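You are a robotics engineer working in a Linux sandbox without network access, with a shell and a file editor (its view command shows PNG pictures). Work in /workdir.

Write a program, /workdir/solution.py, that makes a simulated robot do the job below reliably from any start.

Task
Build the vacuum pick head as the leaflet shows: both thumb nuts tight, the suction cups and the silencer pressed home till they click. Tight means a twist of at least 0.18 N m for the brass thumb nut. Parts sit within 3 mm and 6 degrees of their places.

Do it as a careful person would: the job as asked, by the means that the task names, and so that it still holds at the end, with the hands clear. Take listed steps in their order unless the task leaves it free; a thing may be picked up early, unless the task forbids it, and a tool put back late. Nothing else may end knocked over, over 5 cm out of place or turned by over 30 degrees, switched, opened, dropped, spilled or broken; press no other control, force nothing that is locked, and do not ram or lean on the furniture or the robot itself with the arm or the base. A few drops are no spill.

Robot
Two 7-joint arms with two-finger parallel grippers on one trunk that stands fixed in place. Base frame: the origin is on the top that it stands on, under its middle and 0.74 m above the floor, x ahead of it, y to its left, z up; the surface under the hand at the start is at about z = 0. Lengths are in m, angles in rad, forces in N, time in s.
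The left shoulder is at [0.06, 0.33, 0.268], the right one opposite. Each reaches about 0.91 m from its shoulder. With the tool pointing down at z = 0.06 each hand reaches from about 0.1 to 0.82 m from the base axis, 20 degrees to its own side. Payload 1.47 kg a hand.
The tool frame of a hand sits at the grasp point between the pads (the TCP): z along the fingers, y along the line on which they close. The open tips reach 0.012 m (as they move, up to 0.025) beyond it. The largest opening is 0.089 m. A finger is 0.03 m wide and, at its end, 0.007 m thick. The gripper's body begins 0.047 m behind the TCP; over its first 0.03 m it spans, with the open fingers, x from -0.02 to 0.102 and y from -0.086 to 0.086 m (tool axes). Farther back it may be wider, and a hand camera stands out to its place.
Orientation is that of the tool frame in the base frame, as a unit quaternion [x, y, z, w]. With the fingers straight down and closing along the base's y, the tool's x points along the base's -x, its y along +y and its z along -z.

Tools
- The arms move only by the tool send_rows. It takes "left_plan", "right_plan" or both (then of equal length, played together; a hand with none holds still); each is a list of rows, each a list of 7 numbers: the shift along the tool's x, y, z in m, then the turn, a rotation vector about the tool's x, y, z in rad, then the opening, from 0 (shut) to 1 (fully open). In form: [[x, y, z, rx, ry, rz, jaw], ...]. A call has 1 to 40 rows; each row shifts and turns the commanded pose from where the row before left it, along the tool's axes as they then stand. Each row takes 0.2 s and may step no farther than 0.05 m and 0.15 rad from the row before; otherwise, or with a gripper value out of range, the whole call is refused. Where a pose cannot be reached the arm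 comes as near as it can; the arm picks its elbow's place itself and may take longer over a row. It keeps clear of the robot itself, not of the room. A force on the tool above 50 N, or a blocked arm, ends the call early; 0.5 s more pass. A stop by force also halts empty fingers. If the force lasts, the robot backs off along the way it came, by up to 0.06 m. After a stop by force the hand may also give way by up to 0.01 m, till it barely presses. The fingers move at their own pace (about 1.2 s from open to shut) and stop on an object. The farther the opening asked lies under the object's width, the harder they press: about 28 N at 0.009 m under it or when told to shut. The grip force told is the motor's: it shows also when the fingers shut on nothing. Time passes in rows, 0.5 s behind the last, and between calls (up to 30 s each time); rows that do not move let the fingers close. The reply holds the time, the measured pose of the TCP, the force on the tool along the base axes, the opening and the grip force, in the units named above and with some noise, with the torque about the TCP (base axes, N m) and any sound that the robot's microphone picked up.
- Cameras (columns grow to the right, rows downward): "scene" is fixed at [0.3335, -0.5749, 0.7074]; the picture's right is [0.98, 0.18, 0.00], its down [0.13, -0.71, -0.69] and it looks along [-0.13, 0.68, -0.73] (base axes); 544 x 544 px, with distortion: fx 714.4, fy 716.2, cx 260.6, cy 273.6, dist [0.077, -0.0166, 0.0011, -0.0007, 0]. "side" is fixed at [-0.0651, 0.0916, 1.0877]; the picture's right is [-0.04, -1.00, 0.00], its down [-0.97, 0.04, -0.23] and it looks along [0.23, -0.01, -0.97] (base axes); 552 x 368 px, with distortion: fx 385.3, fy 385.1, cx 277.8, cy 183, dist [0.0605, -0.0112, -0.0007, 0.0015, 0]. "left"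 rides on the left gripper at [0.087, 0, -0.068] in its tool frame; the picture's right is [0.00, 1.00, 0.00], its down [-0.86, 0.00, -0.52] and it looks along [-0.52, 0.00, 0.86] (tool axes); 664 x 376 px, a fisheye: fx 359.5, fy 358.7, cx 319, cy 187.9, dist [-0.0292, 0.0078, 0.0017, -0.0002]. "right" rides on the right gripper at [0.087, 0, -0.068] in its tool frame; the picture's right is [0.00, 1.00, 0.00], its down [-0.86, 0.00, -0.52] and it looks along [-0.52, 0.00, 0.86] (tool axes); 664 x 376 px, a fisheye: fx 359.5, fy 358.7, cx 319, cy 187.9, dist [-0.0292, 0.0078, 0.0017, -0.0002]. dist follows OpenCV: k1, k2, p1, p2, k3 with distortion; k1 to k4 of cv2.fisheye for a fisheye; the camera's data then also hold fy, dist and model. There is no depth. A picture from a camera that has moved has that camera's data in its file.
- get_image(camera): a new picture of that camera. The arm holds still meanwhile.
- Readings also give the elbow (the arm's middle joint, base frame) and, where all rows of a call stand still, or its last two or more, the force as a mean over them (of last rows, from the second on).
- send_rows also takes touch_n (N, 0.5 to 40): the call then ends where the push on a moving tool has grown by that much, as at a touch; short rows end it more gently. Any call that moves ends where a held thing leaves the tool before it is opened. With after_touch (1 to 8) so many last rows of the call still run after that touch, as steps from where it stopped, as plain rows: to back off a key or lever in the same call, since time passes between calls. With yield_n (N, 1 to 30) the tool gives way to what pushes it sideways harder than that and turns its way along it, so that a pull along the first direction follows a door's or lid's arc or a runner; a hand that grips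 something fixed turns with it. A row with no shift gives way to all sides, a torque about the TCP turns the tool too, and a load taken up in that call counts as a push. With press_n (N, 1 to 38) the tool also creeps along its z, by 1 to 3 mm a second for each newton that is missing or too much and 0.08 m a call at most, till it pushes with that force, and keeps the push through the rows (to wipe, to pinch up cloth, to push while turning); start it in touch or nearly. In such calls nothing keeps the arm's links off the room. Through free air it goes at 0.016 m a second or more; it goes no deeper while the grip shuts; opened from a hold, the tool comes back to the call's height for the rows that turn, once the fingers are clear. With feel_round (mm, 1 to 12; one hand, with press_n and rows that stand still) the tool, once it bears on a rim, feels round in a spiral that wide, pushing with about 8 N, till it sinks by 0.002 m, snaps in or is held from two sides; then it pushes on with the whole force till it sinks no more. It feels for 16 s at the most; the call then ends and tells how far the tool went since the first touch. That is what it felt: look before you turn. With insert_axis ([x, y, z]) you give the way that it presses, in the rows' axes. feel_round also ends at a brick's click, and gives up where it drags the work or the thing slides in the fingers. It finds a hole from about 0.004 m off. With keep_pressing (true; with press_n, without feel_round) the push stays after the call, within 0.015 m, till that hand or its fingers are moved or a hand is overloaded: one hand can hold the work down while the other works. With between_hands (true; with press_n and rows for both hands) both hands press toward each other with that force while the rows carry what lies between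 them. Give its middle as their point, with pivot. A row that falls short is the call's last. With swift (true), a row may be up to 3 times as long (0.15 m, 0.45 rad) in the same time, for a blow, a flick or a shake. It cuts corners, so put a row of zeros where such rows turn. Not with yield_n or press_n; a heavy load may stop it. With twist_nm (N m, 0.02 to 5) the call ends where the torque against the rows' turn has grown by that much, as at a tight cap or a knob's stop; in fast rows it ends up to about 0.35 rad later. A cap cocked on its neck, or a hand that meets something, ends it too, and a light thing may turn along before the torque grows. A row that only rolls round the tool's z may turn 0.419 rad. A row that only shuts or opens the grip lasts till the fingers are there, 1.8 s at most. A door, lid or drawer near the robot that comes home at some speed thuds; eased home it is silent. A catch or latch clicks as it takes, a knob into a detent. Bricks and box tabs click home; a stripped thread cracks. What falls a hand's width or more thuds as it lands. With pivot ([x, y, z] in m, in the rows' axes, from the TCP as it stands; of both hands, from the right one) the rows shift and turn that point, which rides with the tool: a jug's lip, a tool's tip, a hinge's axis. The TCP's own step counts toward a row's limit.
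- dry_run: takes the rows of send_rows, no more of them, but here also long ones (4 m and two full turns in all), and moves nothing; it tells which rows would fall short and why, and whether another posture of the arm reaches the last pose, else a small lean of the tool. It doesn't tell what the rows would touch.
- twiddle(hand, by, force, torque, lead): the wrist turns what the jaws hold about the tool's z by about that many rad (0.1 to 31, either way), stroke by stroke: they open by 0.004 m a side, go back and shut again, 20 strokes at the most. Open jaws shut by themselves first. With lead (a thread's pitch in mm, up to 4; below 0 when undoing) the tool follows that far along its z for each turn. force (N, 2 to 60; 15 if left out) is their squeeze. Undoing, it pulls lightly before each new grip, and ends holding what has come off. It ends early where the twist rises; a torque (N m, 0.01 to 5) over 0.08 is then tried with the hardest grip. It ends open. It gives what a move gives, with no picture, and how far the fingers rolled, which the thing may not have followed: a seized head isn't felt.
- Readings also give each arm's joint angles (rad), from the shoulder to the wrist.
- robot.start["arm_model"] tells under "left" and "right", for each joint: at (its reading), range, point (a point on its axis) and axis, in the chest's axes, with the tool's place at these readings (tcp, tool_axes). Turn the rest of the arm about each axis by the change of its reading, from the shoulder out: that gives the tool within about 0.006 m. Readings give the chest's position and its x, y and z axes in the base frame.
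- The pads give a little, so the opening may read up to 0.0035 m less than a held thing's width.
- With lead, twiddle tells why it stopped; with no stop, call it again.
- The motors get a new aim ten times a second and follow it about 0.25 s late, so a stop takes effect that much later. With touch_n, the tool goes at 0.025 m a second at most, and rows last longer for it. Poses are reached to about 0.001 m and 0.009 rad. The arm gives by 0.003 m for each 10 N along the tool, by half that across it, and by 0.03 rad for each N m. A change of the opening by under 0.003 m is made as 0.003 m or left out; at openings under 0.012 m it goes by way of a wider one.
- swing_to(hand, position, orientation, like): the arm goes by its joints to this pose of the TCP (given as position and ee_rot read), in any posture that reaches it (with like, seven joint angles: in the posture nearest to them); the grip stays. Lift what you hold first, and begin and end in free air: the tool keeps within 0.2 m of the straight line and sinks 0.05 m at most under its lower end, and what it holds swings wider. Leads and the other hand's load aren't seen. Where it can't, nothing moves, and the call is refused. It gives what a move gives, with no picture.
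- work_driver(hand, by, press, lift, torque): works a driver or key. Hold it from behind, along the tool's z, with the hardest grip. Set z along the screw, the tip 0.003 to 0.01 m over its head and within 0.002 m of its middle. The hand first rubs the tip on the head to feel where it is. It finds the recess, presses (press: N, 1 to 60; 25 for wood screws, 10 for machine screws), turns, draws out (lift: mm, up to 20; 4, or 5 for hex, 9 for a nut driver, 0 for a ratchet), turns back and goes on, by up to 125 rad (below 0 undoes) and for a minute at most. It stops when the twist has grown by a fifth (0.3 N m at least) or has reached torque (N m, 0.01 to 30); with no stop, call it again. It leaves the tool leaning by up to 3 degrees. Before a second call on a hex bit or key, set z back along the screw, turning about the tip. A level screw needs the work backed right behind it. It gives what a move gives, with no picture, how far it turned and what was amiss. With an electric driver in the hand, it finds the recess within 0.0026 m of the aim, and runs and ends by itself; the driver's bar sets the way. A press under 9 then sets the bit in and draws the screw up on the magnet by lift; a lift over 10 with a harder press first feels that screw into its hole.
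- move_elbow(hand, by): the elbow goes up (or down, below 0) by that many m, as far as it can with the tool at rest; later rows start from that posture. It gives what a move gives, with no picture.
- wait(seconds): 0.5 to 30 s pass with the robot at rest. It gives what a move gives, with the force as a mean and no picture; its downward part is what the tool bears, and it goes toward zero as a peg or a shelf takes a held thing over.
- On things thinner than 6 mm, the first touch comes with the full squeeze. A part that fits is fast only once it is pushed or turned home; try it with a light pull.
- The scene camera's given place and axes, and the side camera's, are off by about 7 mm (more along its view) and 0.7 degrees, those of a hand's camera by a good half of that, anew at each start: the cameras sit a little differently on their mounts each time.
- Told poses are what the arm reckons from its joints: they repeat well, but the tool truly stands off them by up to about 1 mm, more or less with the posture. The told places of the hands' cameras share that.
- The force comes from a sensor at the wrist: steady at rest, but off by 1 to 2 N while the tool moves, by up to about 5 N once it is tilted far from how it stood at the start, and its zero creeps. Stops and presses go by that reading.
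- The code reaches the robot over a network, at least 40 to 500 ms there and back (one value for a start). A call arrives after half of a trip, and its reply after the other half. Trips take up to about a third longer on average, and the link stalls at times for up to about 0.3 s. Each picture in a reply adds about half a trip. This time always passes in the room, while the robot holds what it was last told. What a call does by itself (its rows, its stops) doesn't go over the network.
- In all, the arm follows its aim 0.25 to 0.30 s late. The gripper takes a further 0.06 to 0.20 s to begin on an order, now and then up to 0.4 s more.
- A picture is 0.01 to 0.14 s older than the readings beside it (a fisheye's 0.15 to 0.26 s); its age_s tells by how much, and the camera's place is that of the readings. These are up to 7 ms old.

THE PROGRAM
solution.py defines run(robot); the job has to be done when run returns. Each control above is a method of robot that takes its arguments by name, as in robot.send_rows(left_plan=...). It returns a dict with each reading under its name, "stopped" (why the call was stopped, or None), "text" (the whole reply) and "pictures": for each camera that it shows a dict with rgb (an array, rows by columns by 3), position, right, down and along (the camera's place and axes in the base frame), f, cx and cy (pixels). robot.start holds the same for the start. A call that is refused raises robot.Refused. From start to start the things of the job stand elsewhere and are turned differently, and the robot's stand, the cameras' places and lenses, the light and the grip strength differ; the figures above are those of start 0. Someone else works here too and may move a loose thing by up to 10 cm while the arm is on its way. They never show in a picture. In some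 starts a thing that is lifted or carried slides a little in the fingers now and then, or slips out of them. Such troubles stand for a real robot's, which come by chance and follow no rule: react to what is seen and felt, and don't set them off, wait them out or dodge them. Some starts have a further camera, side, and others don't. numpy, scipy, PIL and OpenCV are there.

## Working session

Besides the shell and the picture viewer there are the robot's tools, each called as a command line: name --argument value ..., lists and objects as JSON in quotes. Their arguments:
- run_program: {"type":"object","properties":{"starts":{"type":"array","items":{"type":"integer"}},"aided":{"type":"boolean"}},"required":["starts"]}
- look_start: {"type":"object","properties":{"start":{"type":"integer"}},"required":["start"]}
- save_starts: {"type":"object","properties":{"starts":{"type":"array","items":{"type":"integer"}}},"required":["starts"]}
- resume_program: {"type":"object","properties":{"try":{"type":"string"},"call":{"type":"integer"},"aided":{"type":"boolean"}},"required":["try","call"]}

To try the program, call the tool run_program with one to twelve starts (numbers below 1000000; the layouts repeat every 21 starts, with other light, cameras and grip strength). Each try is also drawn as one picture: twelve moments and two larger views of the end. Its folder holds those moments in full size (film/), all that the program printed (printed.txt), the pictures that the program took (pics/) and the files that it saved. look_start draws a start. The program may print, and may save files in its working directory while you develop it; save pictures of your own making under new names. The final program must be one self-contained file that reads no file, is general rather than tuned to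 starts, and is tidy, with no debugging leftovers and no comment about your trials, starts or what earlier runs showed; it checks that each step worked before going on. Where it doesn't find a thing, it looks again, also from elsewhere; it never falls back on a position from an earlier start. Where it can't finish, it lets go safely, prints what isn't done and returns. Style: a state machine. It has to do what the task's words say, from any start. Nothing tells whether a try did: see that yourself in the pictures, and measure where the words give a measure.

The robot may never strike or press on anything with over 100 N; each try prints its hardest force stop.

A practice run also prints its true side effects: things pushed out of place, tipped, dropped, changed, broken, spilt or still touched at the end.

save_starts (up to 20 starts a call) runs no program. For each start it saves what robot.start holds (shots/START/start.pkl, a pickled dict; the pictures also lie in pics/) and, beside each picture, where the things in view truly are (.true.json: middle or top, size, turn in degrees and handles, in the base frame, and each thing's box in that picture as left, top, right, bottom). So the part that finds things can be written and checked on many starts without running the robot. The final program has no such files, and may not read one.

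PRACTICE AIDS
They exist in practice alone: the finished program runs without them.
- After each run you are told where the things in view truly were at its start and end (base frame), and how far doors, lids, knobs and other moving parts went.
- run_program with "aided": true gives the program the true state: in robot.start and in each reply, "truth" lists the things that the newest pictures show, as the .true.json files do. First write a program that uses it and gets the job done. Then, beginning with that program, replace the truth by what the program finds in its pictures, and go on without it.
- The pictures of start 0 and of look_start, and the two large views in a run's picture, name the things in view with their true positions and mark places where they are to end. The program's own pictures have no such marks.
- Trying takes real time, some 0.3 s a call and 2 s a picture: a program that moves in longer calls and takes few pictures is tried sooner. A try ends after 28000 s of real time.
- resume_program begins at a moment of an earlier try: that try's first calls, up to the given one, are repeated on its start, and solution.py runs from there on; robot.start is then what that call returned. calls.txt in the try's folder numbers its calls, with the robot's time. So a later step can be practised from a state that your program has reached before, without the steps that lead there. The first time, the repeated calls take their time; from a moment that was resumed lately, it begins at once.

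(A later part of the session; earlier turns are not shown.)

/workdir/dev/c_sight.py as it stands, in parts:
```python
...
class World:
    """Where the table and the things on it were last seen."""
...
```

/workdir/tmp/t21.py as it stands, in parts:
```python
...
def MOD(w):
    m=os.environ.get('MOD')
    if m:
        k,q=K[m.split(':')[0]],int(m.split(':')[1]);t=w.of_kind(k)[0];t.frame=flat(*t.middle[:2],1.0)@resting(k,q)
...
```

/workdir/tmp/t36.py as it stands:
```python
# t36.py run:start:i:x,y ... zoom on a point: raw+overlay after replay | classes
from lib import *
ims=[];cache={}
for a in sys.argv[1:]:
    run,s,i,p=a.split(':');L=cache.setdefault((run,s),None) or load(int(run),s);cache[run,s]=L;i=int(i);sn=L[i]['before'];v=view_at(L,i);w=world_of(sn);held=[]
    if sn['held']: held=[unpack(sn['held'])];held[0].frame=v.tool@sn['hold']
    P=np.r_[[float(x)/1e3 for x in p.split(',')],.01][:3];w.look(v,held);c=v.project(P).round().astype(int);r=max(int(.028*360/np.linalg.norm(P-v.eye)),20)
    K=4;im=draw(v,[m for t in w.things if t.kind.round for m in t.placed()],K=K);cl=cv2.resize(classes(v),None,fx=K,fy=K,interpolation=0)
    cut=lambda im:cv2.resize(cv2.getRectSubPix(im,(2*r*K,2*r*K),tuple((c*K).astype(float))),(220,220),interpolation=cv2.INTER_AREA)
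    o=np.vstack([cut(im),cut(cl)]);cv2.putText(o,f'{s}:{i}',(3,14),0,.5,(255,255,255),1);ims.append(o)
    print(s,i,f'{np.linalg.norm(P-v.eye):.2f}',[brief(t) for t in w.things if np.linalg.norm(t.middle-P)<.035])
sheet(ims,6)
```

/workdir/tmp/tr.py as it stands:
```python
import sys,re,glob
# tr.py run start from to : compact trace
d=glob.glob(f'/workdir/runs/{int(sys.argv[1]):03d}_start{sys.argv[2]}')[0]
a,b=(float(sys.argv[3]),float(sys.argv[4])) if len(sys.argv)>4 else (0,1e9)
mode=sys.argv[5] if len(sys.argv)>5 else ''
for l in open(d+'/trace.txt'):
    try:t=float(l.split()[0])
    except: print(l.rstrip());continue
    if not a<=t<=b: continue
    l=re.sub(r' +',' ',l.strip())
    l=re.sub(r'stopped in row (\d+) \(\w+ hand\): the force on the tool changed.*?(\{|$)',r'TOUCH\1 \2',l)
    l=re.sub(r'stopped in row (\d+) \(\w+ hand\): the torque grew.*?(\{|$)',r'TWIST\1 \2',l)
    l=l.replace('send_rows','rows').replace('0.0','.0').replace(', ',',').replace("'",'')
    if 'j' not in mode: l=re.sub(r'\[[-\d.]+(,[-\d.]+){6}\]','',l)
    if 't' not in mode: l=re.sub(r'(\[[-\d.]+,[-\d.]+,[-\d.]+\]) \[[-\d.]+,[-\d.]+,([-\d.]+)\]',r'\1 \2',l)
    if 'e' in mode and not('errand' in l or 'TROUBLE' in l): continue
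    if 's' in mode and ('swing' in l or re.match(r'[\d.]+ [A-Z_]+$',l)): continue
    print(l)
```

run_program --starts '[0,16,8,1,2,3,4,5,12,13]' --aided true

```text
start 0: the program ran to its end; ended at 123 s after 99 calls; force stops 0; side effects: none; picture: runs/012_start0/film.png
truly, at the start (base frame, m): sintered filter middle [0.086, 0.188, 0.007], turned 98.0 degrees; hard gasket middle [0.146, 0.509, 0.016], turned -104.0 degrees; cup plate middle [0.284, 0.415, 0.017], turned 62.0 degrees; brass thumb nut middle [0.329, -0.019, 0.008], turned -9.0 degrees; brass thumb nut middle [0.071, 0.05, 0.008], turned 70.0 degrees; suction cup middle [0.009, 0.226, 0.012], turned 172.0 degrees; suction cup middle [0.343, -0.138, 0.012], turned 131.0 degrees; suction cup middle [0.281, 0.267, 0.012], turned 166.0 degrees; suction cup middle [0.159, -0.252, 0.012], turned 103.0 degrees; suction cup middle [0.091, 0.023, 0.007], turned 29.0 degrees; plug-in silencer middle [0.079, -0.158, 0.02], turned -20.0 degrees; pick head leaflet middle [0.482, 0.109, 0.133], turned -94.0 degrees; peg board middle [0.25, -0.075, 0.011], turned -90.0 degrees; plate rest middle [0.19, 0.498, 0.007], turned -104.0 degrees; vacuum manifold middle [0.16, 0.235, 0.024], turned -90.0 degrees
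truly, at the end (base frame, m): sintered filter middle [0.086, 0.188, 0.007], turned 98.0 degrees; hard gasket middle [0.146, 0.509, 0.016], turned -104.0 degrees; cup plate middle [0.284, 0.415, 0.017], turned 62.0 degrees; brass thumb nut middle [0.329, -0.019, 0.008], turned -9.0 degrees; brass thumb nut middle [0.071, 0.05, 0.008], turned 70.0 degrees; suction cup middle [0.009, 0.226, 0.012], turned 172.0 degrees; suction cup middle [0.343, -0.138, 0.012], turned 131.0 degrees; suction cup middle [0.281, 0.267, 0.012], turned 166.0 degrees; suction cup middle [0.159, -0.252, 0.012], turned 103.0 degrees; suction cup middle [0.091, 0.023, 0.007], turned 29.0 degrees; plug-in silencer middle [0.079, -0.158, 0.02], turned -20.0 degrees
[68 p7] APPROACH: swing_to was refused: it found no way there; nothing moved
[70 p8] APPROACH: swing_to was refused: it found no way there; nothing moved
[74 p9] APPROACH: swing_to was refused: it found no way there; nothing moved
[78 p10] APPROACH: swing_to was refused: it found no way there; nothing moved
[81 p11] APPROACH: swing_to was refused: it found no way there; nothing moved
[85 p12] APPROACH: swing_to was refused: it found no way there; nothing moved
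[88 p13] APPROACH: swing_to was refused: it found no way there; nothing moved
[92 p14] APPROACH: swing_to was refused: it found no way there; nothing moved
[95 p15] APPROACH: swing_to was refused: it found no way there; nothing moved
[99 p16] APPROACH: swing_to was refused: it found no way there; nothing moved
[102 p17] APPROACH: swing_to was refused: it found no way there; nothing moved
[106 p18] APPROACH: swing_to was refused: it found no way there; nothing moved
[109 p19] APPROACH: swing_to was refused: it found no way there; nothing moved
[113 p20] APPROACH: swing_to was refused: it found no way there; nothing moved
[117 p21] APPROACH: swing_to was refused: it found no way there; nothing moved
Not done: filter in its pocket, gasket over the studs, cup plate over the studs, thumb nut 1 tight, thumb nut 2 tight, suction cup 1 clicked home, suction cup 2 clicked home, suction cup 3 clicked home, suction cup 4 clicked home, suction cup 5 clicked home, silencer clicked home
clock 123.1 pictures 22 cpu 28

start 16: the program ran to its end; ended at 548 s after 321 calls; force stops 1, the hardest at 50 N; side effects: none; picture: runs/012_start16/film.png
truly, at the start (base frame, m): sintered filter middle [0.121, -0.716, 0.007], turned 48.0 degrees; hard gasket middle [0.129, 0.064, 0.016], turned -97.0 degrees; cup plate middle [0.238, 0.085, 0.024], turned 86.0 degrees; brass thumb nut middle [0.059, -0.246, 0.008], turned -69.0 degrees; brass thumb nut middle [0.117, -0.562, 0.008], turned 72.0 degrees; suction cup middle [0.114, -0.25, 0.012], turned -13.0 degrees; suction cup middle [0.211, -0.717, 0.012], turned 39.0 degrees; suction cup middle [0.229, -0.716, 0.012], turned 97.0 degrees; suction cup middle [0.336, -0.683, 0.012], turned -23.0 degrees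; suction cup middle [0.043, -0.647, 0.012], turned -44.0 degrees; plug-in silencer middle [0.058, -0.496, 0.02], turned -152.0 degrees; pick head leaflet middle [0.429, -0.135, 0.133], turned -103.0 degrees; plate rest middle [0.173, 0.059, 0.007], turned -97.0 degrees; peg board middle [0.243, -0.547, 0.011], turned -98.0 degrees
truly, at the end (base frame, m): sintered filter middle [0.121, -0.716, 0.007], turned 48.0 degrees; hard gasket middle [0.129, 0.064, 0.016], turned -97.0 degrees; cup plate middle [0.238, 0.085, 0.024], turned 86.0 degrees; brass thumb nut middle [0.059, -0.246, 0.008], turned -69.0 degrees; brass thumb nut middle [0.117, -0.562, 0.008], turned 72.0 degrees; suction cup middle [0.114, -0.25, 0.012], turned -12.0 degrees; suction cup middle [0.211, -0.717, 0.012], turned 39.0 degrees; suction cup middle [0.229, -0.716, 0.012], turned 97.0 degrees; suction cup middle [0.336, -0.683, 0.012], turned -23.0 degrees; suction cup middle [0.043, -0.647, 0.012], turned -44.0 degrees; plug-in silencer middle [0.058, -0.496, 0.02], turned -152.0 degrees
[172 p26] CHOOSE: the manifold does not show clearly
[193 p28] GRASP: the fingers met something above the manifold
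[203 p29] GRASP: the fingers met something above the manifold
[230 p31] CHOOSE: the manifold does not show clearly
[236 p32] CHOOSE: the manifold does not show clearly
[270 p34] GRASP: a move was cut short
[284 p35] SET_DOWN: the manifold met something above the table
[367 p50] SEARCH: swing_to was refused: it found no way there; nothing moved
[408 p58] SEARCH: there is no free way for the arm
Not done: filter in its pocket, gasket over the studs, cup plate over the studs, thumb nut 1 tight, thumb nut 2 tight, suction cup 1 clicked home, suction cup 2 clicked home, suction cup 3 clicked home, suction cup 4 clicked home, suction cup 5 clicked home, silencer clicked home
clock 547.9 pictures 84 cpu 57

start 8: the program ran to its end; ended at 361 s after 188 calls; force stops 0; side effects: none; picture: runs/012_start8/film.png
truly, at the start (base frame, m): sintered filter middle [0.076, -0.07, 0.007], turned -86.0 degrees; hard gasket middle [0.157, 0.56, 0.016], turned -113.0 degrees; cup plate middle [0.24, 0.525, 0.024], turned -113.0 degrees; brass thumb nut middle [0.081, -0.178, 0.008], turned 162.0 degrees; brass thumb nut middle [0.071, 0.048, 0.008], turned 129.0 degrees; suction cup middle [0.032, -0.067, 0.012], turned -2.0 degrees; suction cup middle [0.185, -0.043, 0.012], turned 41.0 degrees; suction cup middle [0.279, 0.129, 0.012], turned -56.0 degrees; suction cup middle [0.254, -0.272, 0.012], turned -178.0 degrees; suction cup middle [0.303, -0.189, 0.012], turned 70.0 degrees; plug-in silencer middle [0.12, -0.068, 0.02], turned -75.0 degrees; pick head leaflet middle [0.486, 0.135, 0.133], turned -97.0 degrees; vacuum manifold middle [0.16, 0.234, 0.024], turned -90.0 degrees; plate rest middle [0.199, 0.542, 0.007], turned -113.0 degrees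; peg board middle [0.25, -0.075, 0.011], turned -90.0 degrees
truly, at the end (base frame, m): sintered filter middle [0.278, 0.217, 0.021], turned 45.0 degrees; hard gasket middle [0.298, 0.16, 0.002], turned -133.0 degrees; cup plate middle [0.24, 0.525, 0.024], turned -113.0 degrees; brass thumb nut middle [0.081, -0.178, 0.008], turned 162.0 degrees; brass thumb nut middle [0.071, 0.048, 0.008], turned 129.0 degrees; suction cup middle [0.032, -0.067, 0.012], turned -2.0 degrees; suction cup middle [0.185, -0.043, 0.012], turned 41.0 degrees; suction cup middle [0.261, 0.124, 0.009], turned -74.0 degrees; suction cup middle [0.254, -0.272, 0.012], turned -178.0 degrees; suction cup middle [0.303, -0.189, 0.012], turned 70.0 degrees; plug-in silencer middle [0.12, -0.068, 0.02], turned -75.0 degrees
[134 p14] CARRY: a swing was stopped
[153 p16] CARRY: a swing was stopped
[164 p18] CHOOSE: the suction cup does not show clearly
[177 p20] CHOOSE: the suction cup does not show clearly
[188 p22] CHOOSE: the suction cup does not show clearly
[202 p24] CHOOSE: the suction cup does not show clearly
[232 p28] CHOOSE: the suction cup does not show clearly
[246 p30] CHOOSE: the suction cup does not show clearly
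[260 p32] CHOOSE: the suction cup does not show clearly
[274 p34] CHOOSE: the suction cup does not show clearly
[294 p36] CHOOSE: the suction cup does not show clearly
[308 p38] CHOOSE: the suction cup does not show clearly
[321 p40] CHOOSE: the suction cup does not show clearly
[335 p42] CHOOSE: the suction cup does not show clearly
[351 p44] CHOOSE: the suction cup does not show clearly
Not done: gasket over the studs, cup plate over the studs, thumb nut 1 tight, thumb nut 2 tight, suction cup 1 clicked home, suction cup 2 clicked home, suction cup 3 clicked home, suction cup 4 clicked home, suction cup 5 clicked home, silencer clicked home
clock 360.5 pictures 45 cpu 136

start 1: the program ran to its end; ended at 109 s after 78 calls; force stops 1, the hardest at 50 N; side effects: ph manifold tipped; picture: runs/012_start1/film.png
truly, at the start (base frame, m): sintered filter middle [0.03, -0.634, 0.007], turned 47.0 degrees; hard gasket middle [0.211, 0.042, 0.016], turned -73.0 degrees; cup plate middle [0.265, 0.109, 0.022], turned 120.0 degrees; brass thumb nut middle [0.059, -0.444, 0.008], turned -12.0 degrees; brass thumb nut middle [0.083, -0.497, 0.008], turned 74.0 degrees; suction cup middle [0.251, -0.654, 0.012], turned -31.0 degrees; suction cup middle [0.101, -0.222, 0.012], turned -8.0 degrees; suction cup middle [0.117, -0.672, 0.012], turned 9.0 degrees; suction cup middle [0.331, -0.317, 0.012], turned 12.0 degrees; suction cup middle [0.083, -0.615, 0.012], turned -77.0 degrees; plug-in silencer middle [0.22, -0.302, 0.02], turned -167.0 degrees; pick head leaflet middle [0.516, -0.243, 0.133], turned -93.0 degrees; plate rest middle [0.254, 0.055, 0.007], turned -73.0 degrees; peg board middle [0.217, -0.632, 0.011], turned -97.0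 degrees; vacuum manifold middle [0.16, -0.265, 0.024], turned -90.0 degrees
truly, at the end (base frame, m): sintered filter middle [0.03, -0.634, 0.007], turned 47.0 degrees; hard gasket middle [0.211, 0.042, 0.016], turned -73.0 degrees; cup plate middle [0.265, 0.109, 0.022], turned 120.0 degrees; brass thumb nut middle [0.059, -0.444, 0.008], turned -12.0 degrees; brass thumb nut middle [0.083, -0.497, 0.008], turned 74.0 degrees; suction cup middle [0.251, -0.654, 0.012], turned -31.0 degrees; suction cup middle [0.101, -0.222, 0.012], turned -8.0 degrees; suction cup middle [0.117, -0.672, 0.012], turned 9.0 degrees; suction cup middle [0.331, -0.317, 0.012], turned 12.0 degrees; suction cup middle [0.083, -0.615, 0.012], turned -77.0 degrees; plug-in silencer middle [0.243, -0.299, 0.008], turned -78.0 degrees
[71 p8] GRASP: a move was cut short
[75 p8] CARRY: swing_to was refused: it found no way there; nothing moved
[76 p8] CARRY: swing_to was refused: it found no way there; nothing moved
[77 p8] CARRY: swing_to was refused: it found no way there; nothing moved
[79 p8] CARRY: swing_to was refused: it found no way there; nothing moved
[80 p8] CARRY: swing_to was refused: it found no way there; nothing moved
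[81 p8] CARRY: swing_to was refused: it found no way there; nothing moved
[83 p8] CARRY: swing_to was refused: it found no way there; nothing moved
[84 p8] CARRY: swing_to was refused: it found no way there; nothing moved
[85 p8] CARRY: swing_to was refused: it found no way there; nothing moved
[87 p8] CARRY: swing_to was refused: it found no way there; nothing moved
[88 p8] CARRY: swing_to was refused: it found no way there; nothing moved
[89 p8] CARRY: swing_to was refused: it found no way there; nothing moved
[91 p8] CARRY: swing_to was refused: it found no way there; nothing moved
[92 p8] CARRY: swing_to was refused: it found no way there; nothing moved
Not done: filter in its pocket, gasket over the studs, cup plate over the studs, thumb nut 1 tight, thumb nut 2 tight, suction cup 1 clicked home, suction cup 2 clicked home, suction cup 3 clicked home, suction cup 4 clicked home, suction cup 5 clicked home, silencer clicked home
clock 108.6 pictures 9 cpu 14

start 2: the program ran to its end; ended at 786 s after 406 calls; force stops 0; side effects: none; picture: runs/012_start2/film.png
truly, at the start (base frame, m): sintered filter middle [0.128, -0.215, 0.007], turned -144.0 degrees; hard gasket middle [0.068, 0.528, 0.016], turned -72.0 degrees; cup plate middle [0.13, 0.606, 0.023], turned -85.0 degrees; brass thumb nut middle [0.377, -0.107, 0.008], turned 59.0 degrees; brass thumb nut middle [0.036, 0.186, 0.008], turned 118.0 degrees; suction cup middle [0.241, -0.233, 0.012], turned 48.0 degrees; suction cup middle [0.228, 0.153, 0.012], turned -111.0 degrees; suction cup middle [0.338, -0.191, 0.012], turned -91.0 degrees; suction cup middle [0.071, 0.107, 0.012], turned 89.0 degrees; suction cup middle [0.224, 0.204, 0.012], turned 138.0 degrees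; plug-in silencer middle [0.197, 0.023, 0.02], turned 168.0 degrees; pick head leaflet middle [0.453, 0.262, 0.133], turned -78.0 degrees; peg board middle [0.25, -0.075, 0.011], turned -90.0 degrees; plate rest middle [0.111, 0.543, 0.007], turned -72.0 degrees; vacuum manifold middle [0.16, 0.234, 0.024], turned -90.0 degrees
truly, at the end (base frame, m): sintered filter middle [0.421, -0.163, 0.021], turned -107.0 degrees; hard gasket middle [0.421, -0.163, 0.026], turned -106.0 degrees; cup plate middle [0.421, -0.163, 0.038], turned -106.0 degrees; brass thumb nut middle [0.448, -0.071, 0.044], turned 54.0 degrees; brass thumb nut middle [0.394, -0.257, 0.044], turned 84.0 degrees; suction cup middle [0.428, -0.139, 0.052], turned 30.0 degrees; suction cup middle [0.421, -0.163, 0.052], turned -118.0 degrees; suction cup middle [0.435, -0.115, 0.052], turned -63.0 degrees; suction cup middle [0.407, -0.211, 0.052], turned -62.0 degrees; suction cup middle [0.414, -0.187, 0.052], turned 138.0 degrees; plug-in silencer middle [0.38, -0.304, 0.035], turned 47.0 degrees
[103 p9] SET_DOWN: the manifold met something above the table
[169 p15] GRASP: the fingers shut on 0.0000 m instead of the filter
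The pick head is built.
clock 785.9 pictures 52 cpu 39

start 3: the program ran to its end; ended at 740 s after 406 calls; force stops 2, the hardest at 50 N; side effects: none; picture: runs/012_start3/film.png
truly, at the start (base frame, m): sintered filter middle [0.078, 0.139, 0.007], turned -96.0 degrees; hard gasket middle [0.028, 0.544, 0.016], turned -81.0 degrees; cup plate middle [0.197, 0.53, 0.01], turned 126.0 degrees; brass thumb nut middle [0.346, 0.025, 0.008], turned -5.0 degrees; brass thumb nut middle [0.242, 0.197, 0.008], turned -164.0 degrees; suction cup middle [0.026, 0.1, 0.012], turned 113.0 degrees; suction cup middle [0.337, 0.311, 0.012], turned 30.0 degrees; suction cup middle [0.007, 0.183, 0.012], turned -136.0 degrees; suction cup middle [0.207, -0.224, 0.012], turned 1.0 degrees; suction cup middle [0.02, -0.143, 0.012], turned 19.0 degrees; plug-in silencer middle [0.073, -0.02, 0.02], turned -38.0 degrees; pick head leaflet middle [0.53, 0.207, 0.133], turned -98.0 degrees; peg board middle [0.25, -0.075, 0.011], turned -90.0 degrees; vacuum manifold middle [0.16, 0.234, 0.024], turned -90.0 degrees; plate rest middle [0.072, 0.551, 0.007], turned -81.0 degrees
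truly, at the end (base frame, m): sintered filter middle [0.384, -0.124, 0.021], turned 111.0 degrees; hard gasket middle [0.384, -0.122, 0.026], turned 111.0 degrees; cup plate middle [0.385, -0.123, 0.038], turned -69.0 degrees; brass thumb nut middle [0.35, -0.032, 0.044], turned 71.0 degrees; brass thumb nut middle [0.419, -0.213, 0.044], turned 48.0 degrees; suction cup middle [0.385, -0.123, 0.052], turned 44.0 degrees; suction cup middle [0.337, 0.311, 0.012], turned 30.0 degrees; suction cup middle [0.401, -0.16, 0.05], turned -93.0 degrees; suction cup middle [0.367, -0.076, 0.052], turned -128.0 degrees; suction cup middle [0.376, -0.1, 0.052], turned 159.0 degrees; plug-in silencer middle [0.073, -0.02, 0.02], turned -38.0 degrees
[492 p30] GRASP: the arm cannot go all the way down
[618 p39] PRESS: the suction cup did not click and comes off
[647 p40] PRESS: the suction cup did not click and comes off
[650 p40] RECOVER: a move was cut short
[654 p41] CARRY: the manifold does not show clearly
[666 p42] CARRY: the manifold does not show clearly
[678 p43] SET_DOWN: a move was cut short
[680 p43] RECOVER: a move was cut short
[688 p44] SET_DOWN: a move was cut short
[691 p44] RECOVER: a move was cut short
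[698 p45] SET_DOWN: a move was cut short
[706 p46] SET_DOWN: a move was cut short
[714 p47] SET_DOWN: a move was cut short
[717 p47] RECOVER: a move was cut short
[724 p48] SET_DOWN: a move was cut short
[727 p48] RECOVER: a move was cut short
Not done: suction cup 4 clicked home, suction cup 5 clicked home, silencer clicked home
clock 739.8 pictures 49 cpu 53

start 4: the program ran to its end; ended at 748 s after 487 calls; force stops 0; side effects: none; picture: runs/012_start4/film.png
truly, at the start (base frame, m): sintered filter middle [0.07, -0.193, 0.007], turned 97.0 degrees; hard gasket middle [0.112, 0.556, 0.016], turned -81.0 degrees; cup plate middle [0.261, 0.401, 0.018], turned -84.0 degrees; brass thumb nut middle [0.323, 0.124, 0.008], turned -91.0 degrees; brass thumb nut middle [0.056, 0.076, 0.008], turned 73.0 degrees; suction cup middle [0.319, -0.186, 0.012], turned -167.0 degrees; suction cup middle [0.3, -0.033, 0.012], turned 25.0 degrees; suction cup middle [0.253, 0.153, 0.012], turned 45.0 degrees; suction cup middle [0.178, -0.238, 0.012], turned 131.0 degrees; suction cup middle [0.228, -0.202, 0.028], turned 4.0 degrees; plug-in silencer middle [0.219, 0.088, 0.02], turned -151.0 degrees; pick head leaflet middle [0.489, 0.2, 0.133], turned -87.0 degrees; peg board middle [0.233, -0.088, 0.011], turned -88.0 degrees; vacuum manifold middle [0.16, 0.235, 0.024], turned -90.0 degrees
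truly, at the end (base frame, m): sintered filter middle [0.434, -0.14, 0.021], turned -45.0 degrees; hard gasket middle [0.434, -0.14, 0.026], turned 135.0 degrees; cup plate middle [0.434, -0.14, 0.038], turned 135.0 degrees; brass thumb nut middle [0.365, -0.07, 0.044], turned -155.0 degrees; brass thumb nut middle [0.502, -0.208, 0.044], turned 128.0 degrees; suction cup middle [0.304, -0.196, 0.008], turned 127.0 degrees; suction cup middle [0.301, -0.092, 0.008], turned 5.0 degrees; suction cup middle [0.253, 0.153, 0.012], turned 45.0 degrees; suction cup middle [0.178, -0.238, 0.012], turned 131.0 degrees; suction cup middle [0.399, -0.105, 0.052], turned 35.0 degrees; plug-in silencer middle [0.219, 0.088, 0.02], turned -151.0 degrees
[84 p9] SET_DOWN: the manifold met something above the table
[144 p15] CARRY: a swing was stopped
[653 p36] GRASP: the fingers shut on 0.0000 m instead of the suction cup
[685 p40] APPROACH: swing_to was refused: it found no way there; nothing moved
[688 p41] APPROACH: swing_to was refused: it found no way there; nothing moved
[692 p42] APPROACH: swing_to was refused: it found no way there; nothing moved
[696 p43] APPROACH: swing_to was refused: it found no way there; nothing moved
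[700 p44] APPROACH: swing_to was refused: it found no way there; nothing moved
[704 p45] APPROACH: swing_to was refused: it found no way there; nothing moved
[708 p46] APPROACH: swing_to was refused: it found no way there; nothing moved
[711 p47] APPROACH: swing_to was refused: it found no way there; nothing moved
[715 p48] APPROACH: swing_to was refused: it found no way there; nothing moved
[719 p49] APPROACH: swing_to was refused: it found no way there; nothing moved
[723 p50] APPROACH: swing_to was refused: it found no way there; nothing moved
[727 p51] APPROACH: swing_to was refused: it found no way there; nothing moved
[731 p52] APPROACH: swing_to was refused: it found no way there; nothing moved
[735 p53] APPROACH: swing_to was refused: it found no way there; nothing moved
[738 p54] APPROACH: swing_to was refused: it found no way there; nothing moved
Not done: suction cup 2 clicked home, suction cup 3 clicked home, suction cup 4 clicked home, suction cup 5 clicked home, silencer clicked home
clock 747.7 pictures 55 cpu 57

start 5: the program ran to its end; ended at 714 s after 435 calls; force stops 0; side effects: none; picture: runs/012_start5/film.png
truly, at the start (base frame, m): sintered filter middle [0.301, 0.4, 0.007], turned 102.0 degrees; hard gasket middle [0.223, -0.137, 0.016], turned 74.0 degrees; cup plate middle [0.163, -0.093, 0.024], turned 69.0 degrees; brass thumb nut middle [0.243, 0.426, 0.008], turned -107.0 degrees; brass thumb nut middle [0.316, 0.246, 0.008], turned -108.0 degrees; suction cup middle [0.292, 0.445, 0.025], turned -111.0 degrees; suction cup middle [0.324, 0.418, 0.012], turned -25.0 degrees; suction cup middle [0.196, 0.584, 0.012], turned 74.0 degrees; suction cup middle [0.016, 0.656, 0.012], turned -175.0 degrees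; suction cup middle [0.026, 0.411, 0.012], turned -171.0 degrees; plug-in silencer middle [0.191, 0.619, 0.02], turned -174.0 degrees; peg board middle [0.1, 0.525, 0.011], turned 90.0 degrees; plate rest middle [0.18, -0.124, 0.007], turned 74.0 degrees; vacuum manifold middle [0.19, 0.215, 0.024], turned 90.0 degrees
truly, at the end (base frame, m): sintered filter middle [0.288, 0.075, 0.021], turned 104.0 degrees; hard gasket middle [0.287, 0.076, 0.026], turned -77.0 degrees; cup plate middle [0.287, 0.074, 0.038], turned 104.0 degrees; brass thumb nut middle [0.31, -0.019, 0.044], turned -95.0 degrees; brass thumb nut middle [0.264, 0.169, 0.044], turned -145.0 degrees; suction cup middle [0.275, 0.123, 0.052], turned -35.0 degrees; suction cup middle [0.298, 0.026, 0.052], turned -73.0 degrees; suction cup middle [0.292, 0.05, 0.052], turned 72.0 degrees; suction cup middle [0.281, 0.099, 0.052], turned 115.0 degrees; suction cup middle [0.287, 0.074, 0.052], turned 3.0 degrees; plug-in silencer middle [0.321, -0.067, 0.035], turned 177.0 degrees
[183 p18] INSERT: the gasket stays 2.5 mm too high
[191 p19] CARRY: the manifold does not show clearly
[485 p37] GRASP: a move was cut short
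[549 p43] GRASP: a move was cut short
The pick head is built.
clock 713.5 pictures 58 cpu 56

start 12: the program ran to its end; ended at 673 s after 400 calls; force stops 0; side effects: none; picture: runs/012_start12/film.png
truly, at the start (base frame, m): sintered filter middle [0.303, 0.26, 0.007], turned 119.0 degrees; hard gasket middle [0.232, -0.056, 0.016], turned 117.0 degrees; cup plate middle [0.14, -0.071, 0.024], turned 96.0 degrees; brass thumb nut middle [0.116, 0.178, 0.008], turned -121.0 degrees; brass thumb nut middle [0.291, 0.633, 0.008], turned 129.0 degrees; suction cup middle [0.149, 0.541, 0.007], turned -71.0 degrees; suction cup middle [0.335, 0.336, 0.012], turned 89.0 degrees; suction cup middle [0.314, 0.48, 0.012], turned -29.0 degrees; suction cup middle [0.322, 0.558, 0.012], turned -153.0 degrees; suction cup middle [0.292, 0.42, 0.012], turned 135.0 degrees; plug-in silencer middle [0.029, 0.665, 0.02], turned 113.0 degrees; peg board middle [0.105, 0.623, 0.011], turned 90.0 degrees; plate rest middle [0.192, -0.077, 0.007], turned 117.0 degrees
truly, at the end (base frame, m): sintered filter middle [0.274, 0.084, 0.021], turned 106.0 degrees; hard gasket middle [0.273, 0.082, 0.026], turned 106.0 degrees; cup plate middle [0.273, 0.082, 0.038], turned 106.0 degrees; brass thumb nut middle [0.246, 0.176, 0.044], turned -153.0 degrees; brass thumb nut middle [0.3, -0.01, 0.044], turned 97.0 degrees; suction cup middle [0.287, 0.034, 0.052], turned 113.0 degrees; suction cup middle [0.259, 0.13, 0.052], turned 1.0 degrees; suction cup middle [0.273, 0.082, 0.052], turned -32.0 degrees; suction cup middle [0.28, 0.058, 0.052], turned 179.0 degrees; suction cup middle [0.266, 0.106, 0.052], turned 37.0 degrees; plug-in silencer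 middle [0.314, -0.057, 0.035], turned 70.0 degrees; pick head leaflet middle [-0.15, 0.383, 0.133], turned 94.0 degrees
[105 p11] GRASP: the fingers met something above the filter
The pick head is built.
clock 673.0 pictures 52 cpu 41

start 13: the program ran to its end; ended at 648 s after 397 calls; force stops 0; side effects: none; picture: runs/012_start13/film.png
truly, at the start (base frame, m): sintered filter middle [0.06, -0.496, 0.007], turned 52.0 degrees; hard gasket middle [0.11, 0.109, 0.016], turned -81.0 degrees; cup plate middle [0.231, 0.168, 0.023], turned -92.0 degrees; brass thumb nut middle [0.26, -0.169, 0.008], turned 9.0 degrees; brass thumb nut middle [0.33, -0.378, 0.008], turned 5.0 degrees; suction cup middle [-0.011, -0.219, 0.012], turned -82.0 degrees; suction cup middle [0.105, -0.234, 0.012], turned -57.0 degrees; suction cup middle [0.146, -0.415, 0.012], turned 83.0 degrees; suction cup middle [0.301, -0.537, 0.012], turned -148.0 degrees; suction cup middle [0.265, -0.634, 0.012], turned -96.0 degrees; plug-in silencer middle [0.302, -0.612, 0.02], turned 57.0 degrees; pick head leaflet middle [0.468, -0.187, 0.133], turned -90.0 degrees; peg board middle [0.232, -0.499, 0.011], turned -90.0 degrees
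truly, at the end (base frame, m): sintered filter middle [0.31, 0.12, 0.021], turned 75.0 degrees; hard gasket middle [0.31, 0.119, 0.026], turned -105.0 degrees; cup plate middle [0.31, 0.119, 0.038], turned -105.0 degrees; brass thumb nut middle [0.336, 0.213, 0.044], turned -26.0 degrees; brass thumb nut middle [0.285, 0.026, 0.044], turned 37.0 degrees; suction cup middle [0.316, 0.143, 0.052], turned -81.0 degrees; suction cup middle [0.323, 0.167, 0.052], turned -73.0 degrees; suction cup middle [0.31, 0.119, 0.052], turned -125.0 degrees; suction cup middle [0.303, 0.095, 0.052], turned -120.0 degrees; suction cup middle [0.297, 0.071, 0.052], turned -13.0 degrees; plug-in silencer middle [0.272, -0.021, 0.035], turned 72.0 degrees
[424 p28] CARRY: swing_to was refused: it found no way there; nothing moved
[426 p28] CARRY: swing_to was refused: it found no way there; nothing moved
[427 p28] CARRY: swing_to was refused: it found no way there; nothing moved
[428 p28] CARRY: swing_to was refused: it found no way there; nothing moved
The pick head is built.
clock 647.7 pictures 49 cpu 47
```

```bash
cd /workdir
python tmp/tr.py 12 0 50 72 j | cut -c1-170 | tail -12; echo; python tmp/tr.py 12 1 60 76 jt | cut -c1-230| tail -12; echo; python tmp/tr.py 12 4 670 689 j | cut -c1-170 | tail -9; echo;  python tmp/tr.py 12 13 410 440 j | cut -c1-170 | grep -v "RECOVER\|CARRY$"
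```

```text
60.8 swing_to l 0 [0.3573 0.5230 0.3692] [0.1,0.1,-0.1] .0 .0139 [-0.6,-0.5,-.0,2.1,-.0,1.4,.0]
63.6 swing_to l 0 [-0.1849 0.6205 0.4001] [0.1,-0.1,0.1] .0 .0139 [-2.2,-0.3,-0.1,1.9,-.0,1.6,.0]
65.7 swing_to r 0 [0.2109 -0.6521 0.3660] [0.1,0.2,-0.2] .01 .0884 [-1.1,-0.4,-.0,2.0,-.0,1.5,.0]
68.0 swing_to r 0 [0.3894 -0.3300 0.3299] [0.1,-0.2,.0] .0 .0884 [-.0,-0.5,.0,2.2,.0,1.4,-.0]
68.0 TROUBLE APPROACH swing_to was refused: it found no way there; nothing moved
68.0 RECOVER
70.3 picture 8
70.3 CHOOSE
70.3 errand right manifold att 0 -> aside cost 2.1 open .064 lean 0 [0.1599 0.2352 .0279] [0.1800 .0600 .0000] cpu 1.0
70.3 APPROACH
70.3 TROUBLE APPROACH swing_to was refused: it found no way there; nothing moved
70.3 RECOVER

67.9 rows r 5 {touch_n: 4} [0.1596 -0.2624 .0317] [0.1,0.4,0.2] [-.06,-.02,.01] .064 [1.0,-0.4,0.1,3.1,-0.3,0.9,2.8]
69.9 rows r 1 [0.1599 -0.2620 .0319] [-0.7,0.8,1.4] [-.05,.08,-.07] .048 [1.0,-0.4,0.1,3.1,-0.3,0.9,2.8]
71.4 rows r 4 [0.1582 -0.2624 .0496] [.0,1.0,-5.9] [-0.2,.03,-.03] .048 [1.0,-0.5,0.1,3.1,-0.3,1.0,2.8] stopped in row 3 (right hand): the force on the tool passed its limit at 50 N (the readings are from after the {stops so far: 
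71.4 TROUBLE GRASP a move was cut short
71.4 RECOVER
72.5 CARRY
74.7 swing_to r 0 [0.1591 -0.2616 0.3297] [0.1,0.2,-6.4] [.01,-.01,.0] .048 [1.0,-0.9,0.1,2.4,-0.2,2.0,2.6] {stops so far: 1,the hardest at 50 N}
74.7 TROUBLE CARRY swing_to was refused: it found no way there; nothing moved
74.7 RECOVER
76.0 CARRY
76.0 TROUBLE CARRY swing_to was refused: it found no way there; nothing moved
76.0 RECOVER

684.8 APPROACH
684.8 TROUBLE APPROACH swing_to was refused: it found no way there; nothing moved
684.8 RECOVER
688.5 picture 41
688.5 CHOOSE
688.5 errand left suction cup att 0 -> suction cup 2 clicked home cost 1.5 open .031 lean 0 [0.1780 -0.2394 .0361] [0.4171 -0.1231 .0402] cpu 0.5
688.5 APPROACH
688.5 TROUBLE APPROACH swing_to was refused: it found no way there; nothing moved
688.5 RECOVER

410.9 picture 27
410.9 CHOOSE
410.9 errand right suction cup att 0 -> suction cup 1 clicked home cost 2.4 open .031 lean -30 [0.1093 -0.2282 .0344] [0.3272 0.1732 .0398] cpu 0.5
410.9 APPROACH
415.1 swing_to r 0 [0.1188 -0.2111 0.1143] [0.4,0.3,0.2] -.01 .0437 [1.1,-0.6,.0,2.9,.0,1.3,.0]
416.4 rows r 1 [0.1190 -0.2109 0.1145] [0.3,0.6,.0] .01 .0307 [1.1,-0.6,.0,2.9,.0,1.3,.0]
417.5 picture 28
417.5 CHOOSE
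417.5 errand right suction cup att 0 -> suction cup 1 clicked home cost 2.0 open .031 lean -30 [0.1082 -0.2289 .0344] [0.3272 0.1732 .0398] cpu 0.4
417.5 GRASP
419.7 rows r 4 [0.1133 -0.2209 .0518] [0.1,0.3,.0] .01 .0307 [1.0,-0.4,.0,3.0,.0,1.1,.0]
421.5 rows r 6 {touch_n: 4} [0.1079 -0.2289 .0348] [0.2,0.6,.0] .01 .0307 [1.0,-0.3,0.1,3.0,.0,1.0,.0]
422.9 rows r 1 [0.1079 -0.2289 .0347] [0.2,0.7,0.1] .02 .0143 [1.0,-0.3,0.1,3.0,.0,1.0,.0]
424.4 rows r 4 [0.1182 -0.2116 0.1143] [0.1,0.6,-0.1] .02 .0143 [1.0,-0.6,0.1,2.9,.0,1.3,.0]
424.4 TROUBLE CARRY swing_to was refused: it found no way there; nothing moved
425.6 TROUBLE CARRY swing_to was refused: it found no way there; nothing moved
426.8 TROUBLE CARRY swing_to was refused: it found no way there; nothing moved
428.1 TROUBLE CARRY swing_to was refused: it found no way there; nothing moved
431.1 swing_to r 0 [0.2273 -.0997 0.1148] [0.2,0.2,-0.1] .01 .0143 [0.8,-0.1,-0.1,2.5,0.3,1.2,0.5]
432.2 picture 29
432.2 SET_DOWN
434.4 rows r 5 [0.2060 -0.1000 .0427] [0.4,0.4,0.2] .0 .0143 [0.8,.0,-.0,2.6,0.4,0.9,0.4]
436.3 rows r 6 {touch_n: 3} [0.2063 -0.1001 .0345] [0.4,0.2,0.4] .01 .0143 [0.8,0.1,-.0,2.6,0.5,0.9,0.4] TOUCH6 
436.3 RELEASE
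437.5 rows r 1 [0.2063 -0.1001 .0344] [0.2,0.2,0.1] -.01 .0313 [0.8,0.1,-.0,2.6,0.5,0.9,0.4]
438.9 rows r 4 [0.2263 -0.1007 0.1141] [0.3,0.4,-0.2] .01 .0313 [0.8,-0.1,-0.1,2.5,0.3,1.2,0.5]
44.0 picture 30
44.0 CHOOSE
44.0 errand right suction cup att 0 -> suction cup 1 clicked home cost 1.2 open .031 lean 0 [0.2002 -0.1000 .0361] [0.3272 0.1732 .0398] cpu 0.4
44.0 APPROACH
```

```bash
cd /workdir && wc -l dev/*.py && ls tries 2>/dev/null | tail; ls
```

```text
   229 dev/a_head.py
   278 dev/b_things.py
   555 dev/c_sight.py
   477 dev/d_plan.py
    34 dev/e1.py
    12 dev/e2.py
    38 dev/e3.py
    39 dev/e4.py
   122 dev/e5.py
   107 dev/e_arms.py
   340 dev/f_job.py
    35 dev/x_survey.py
    69 dev/xlib.py
    55 dev/z_log.py
  2390 total
build.sh
dev
pics
runs
shots
solution.py
start0
tmp
```

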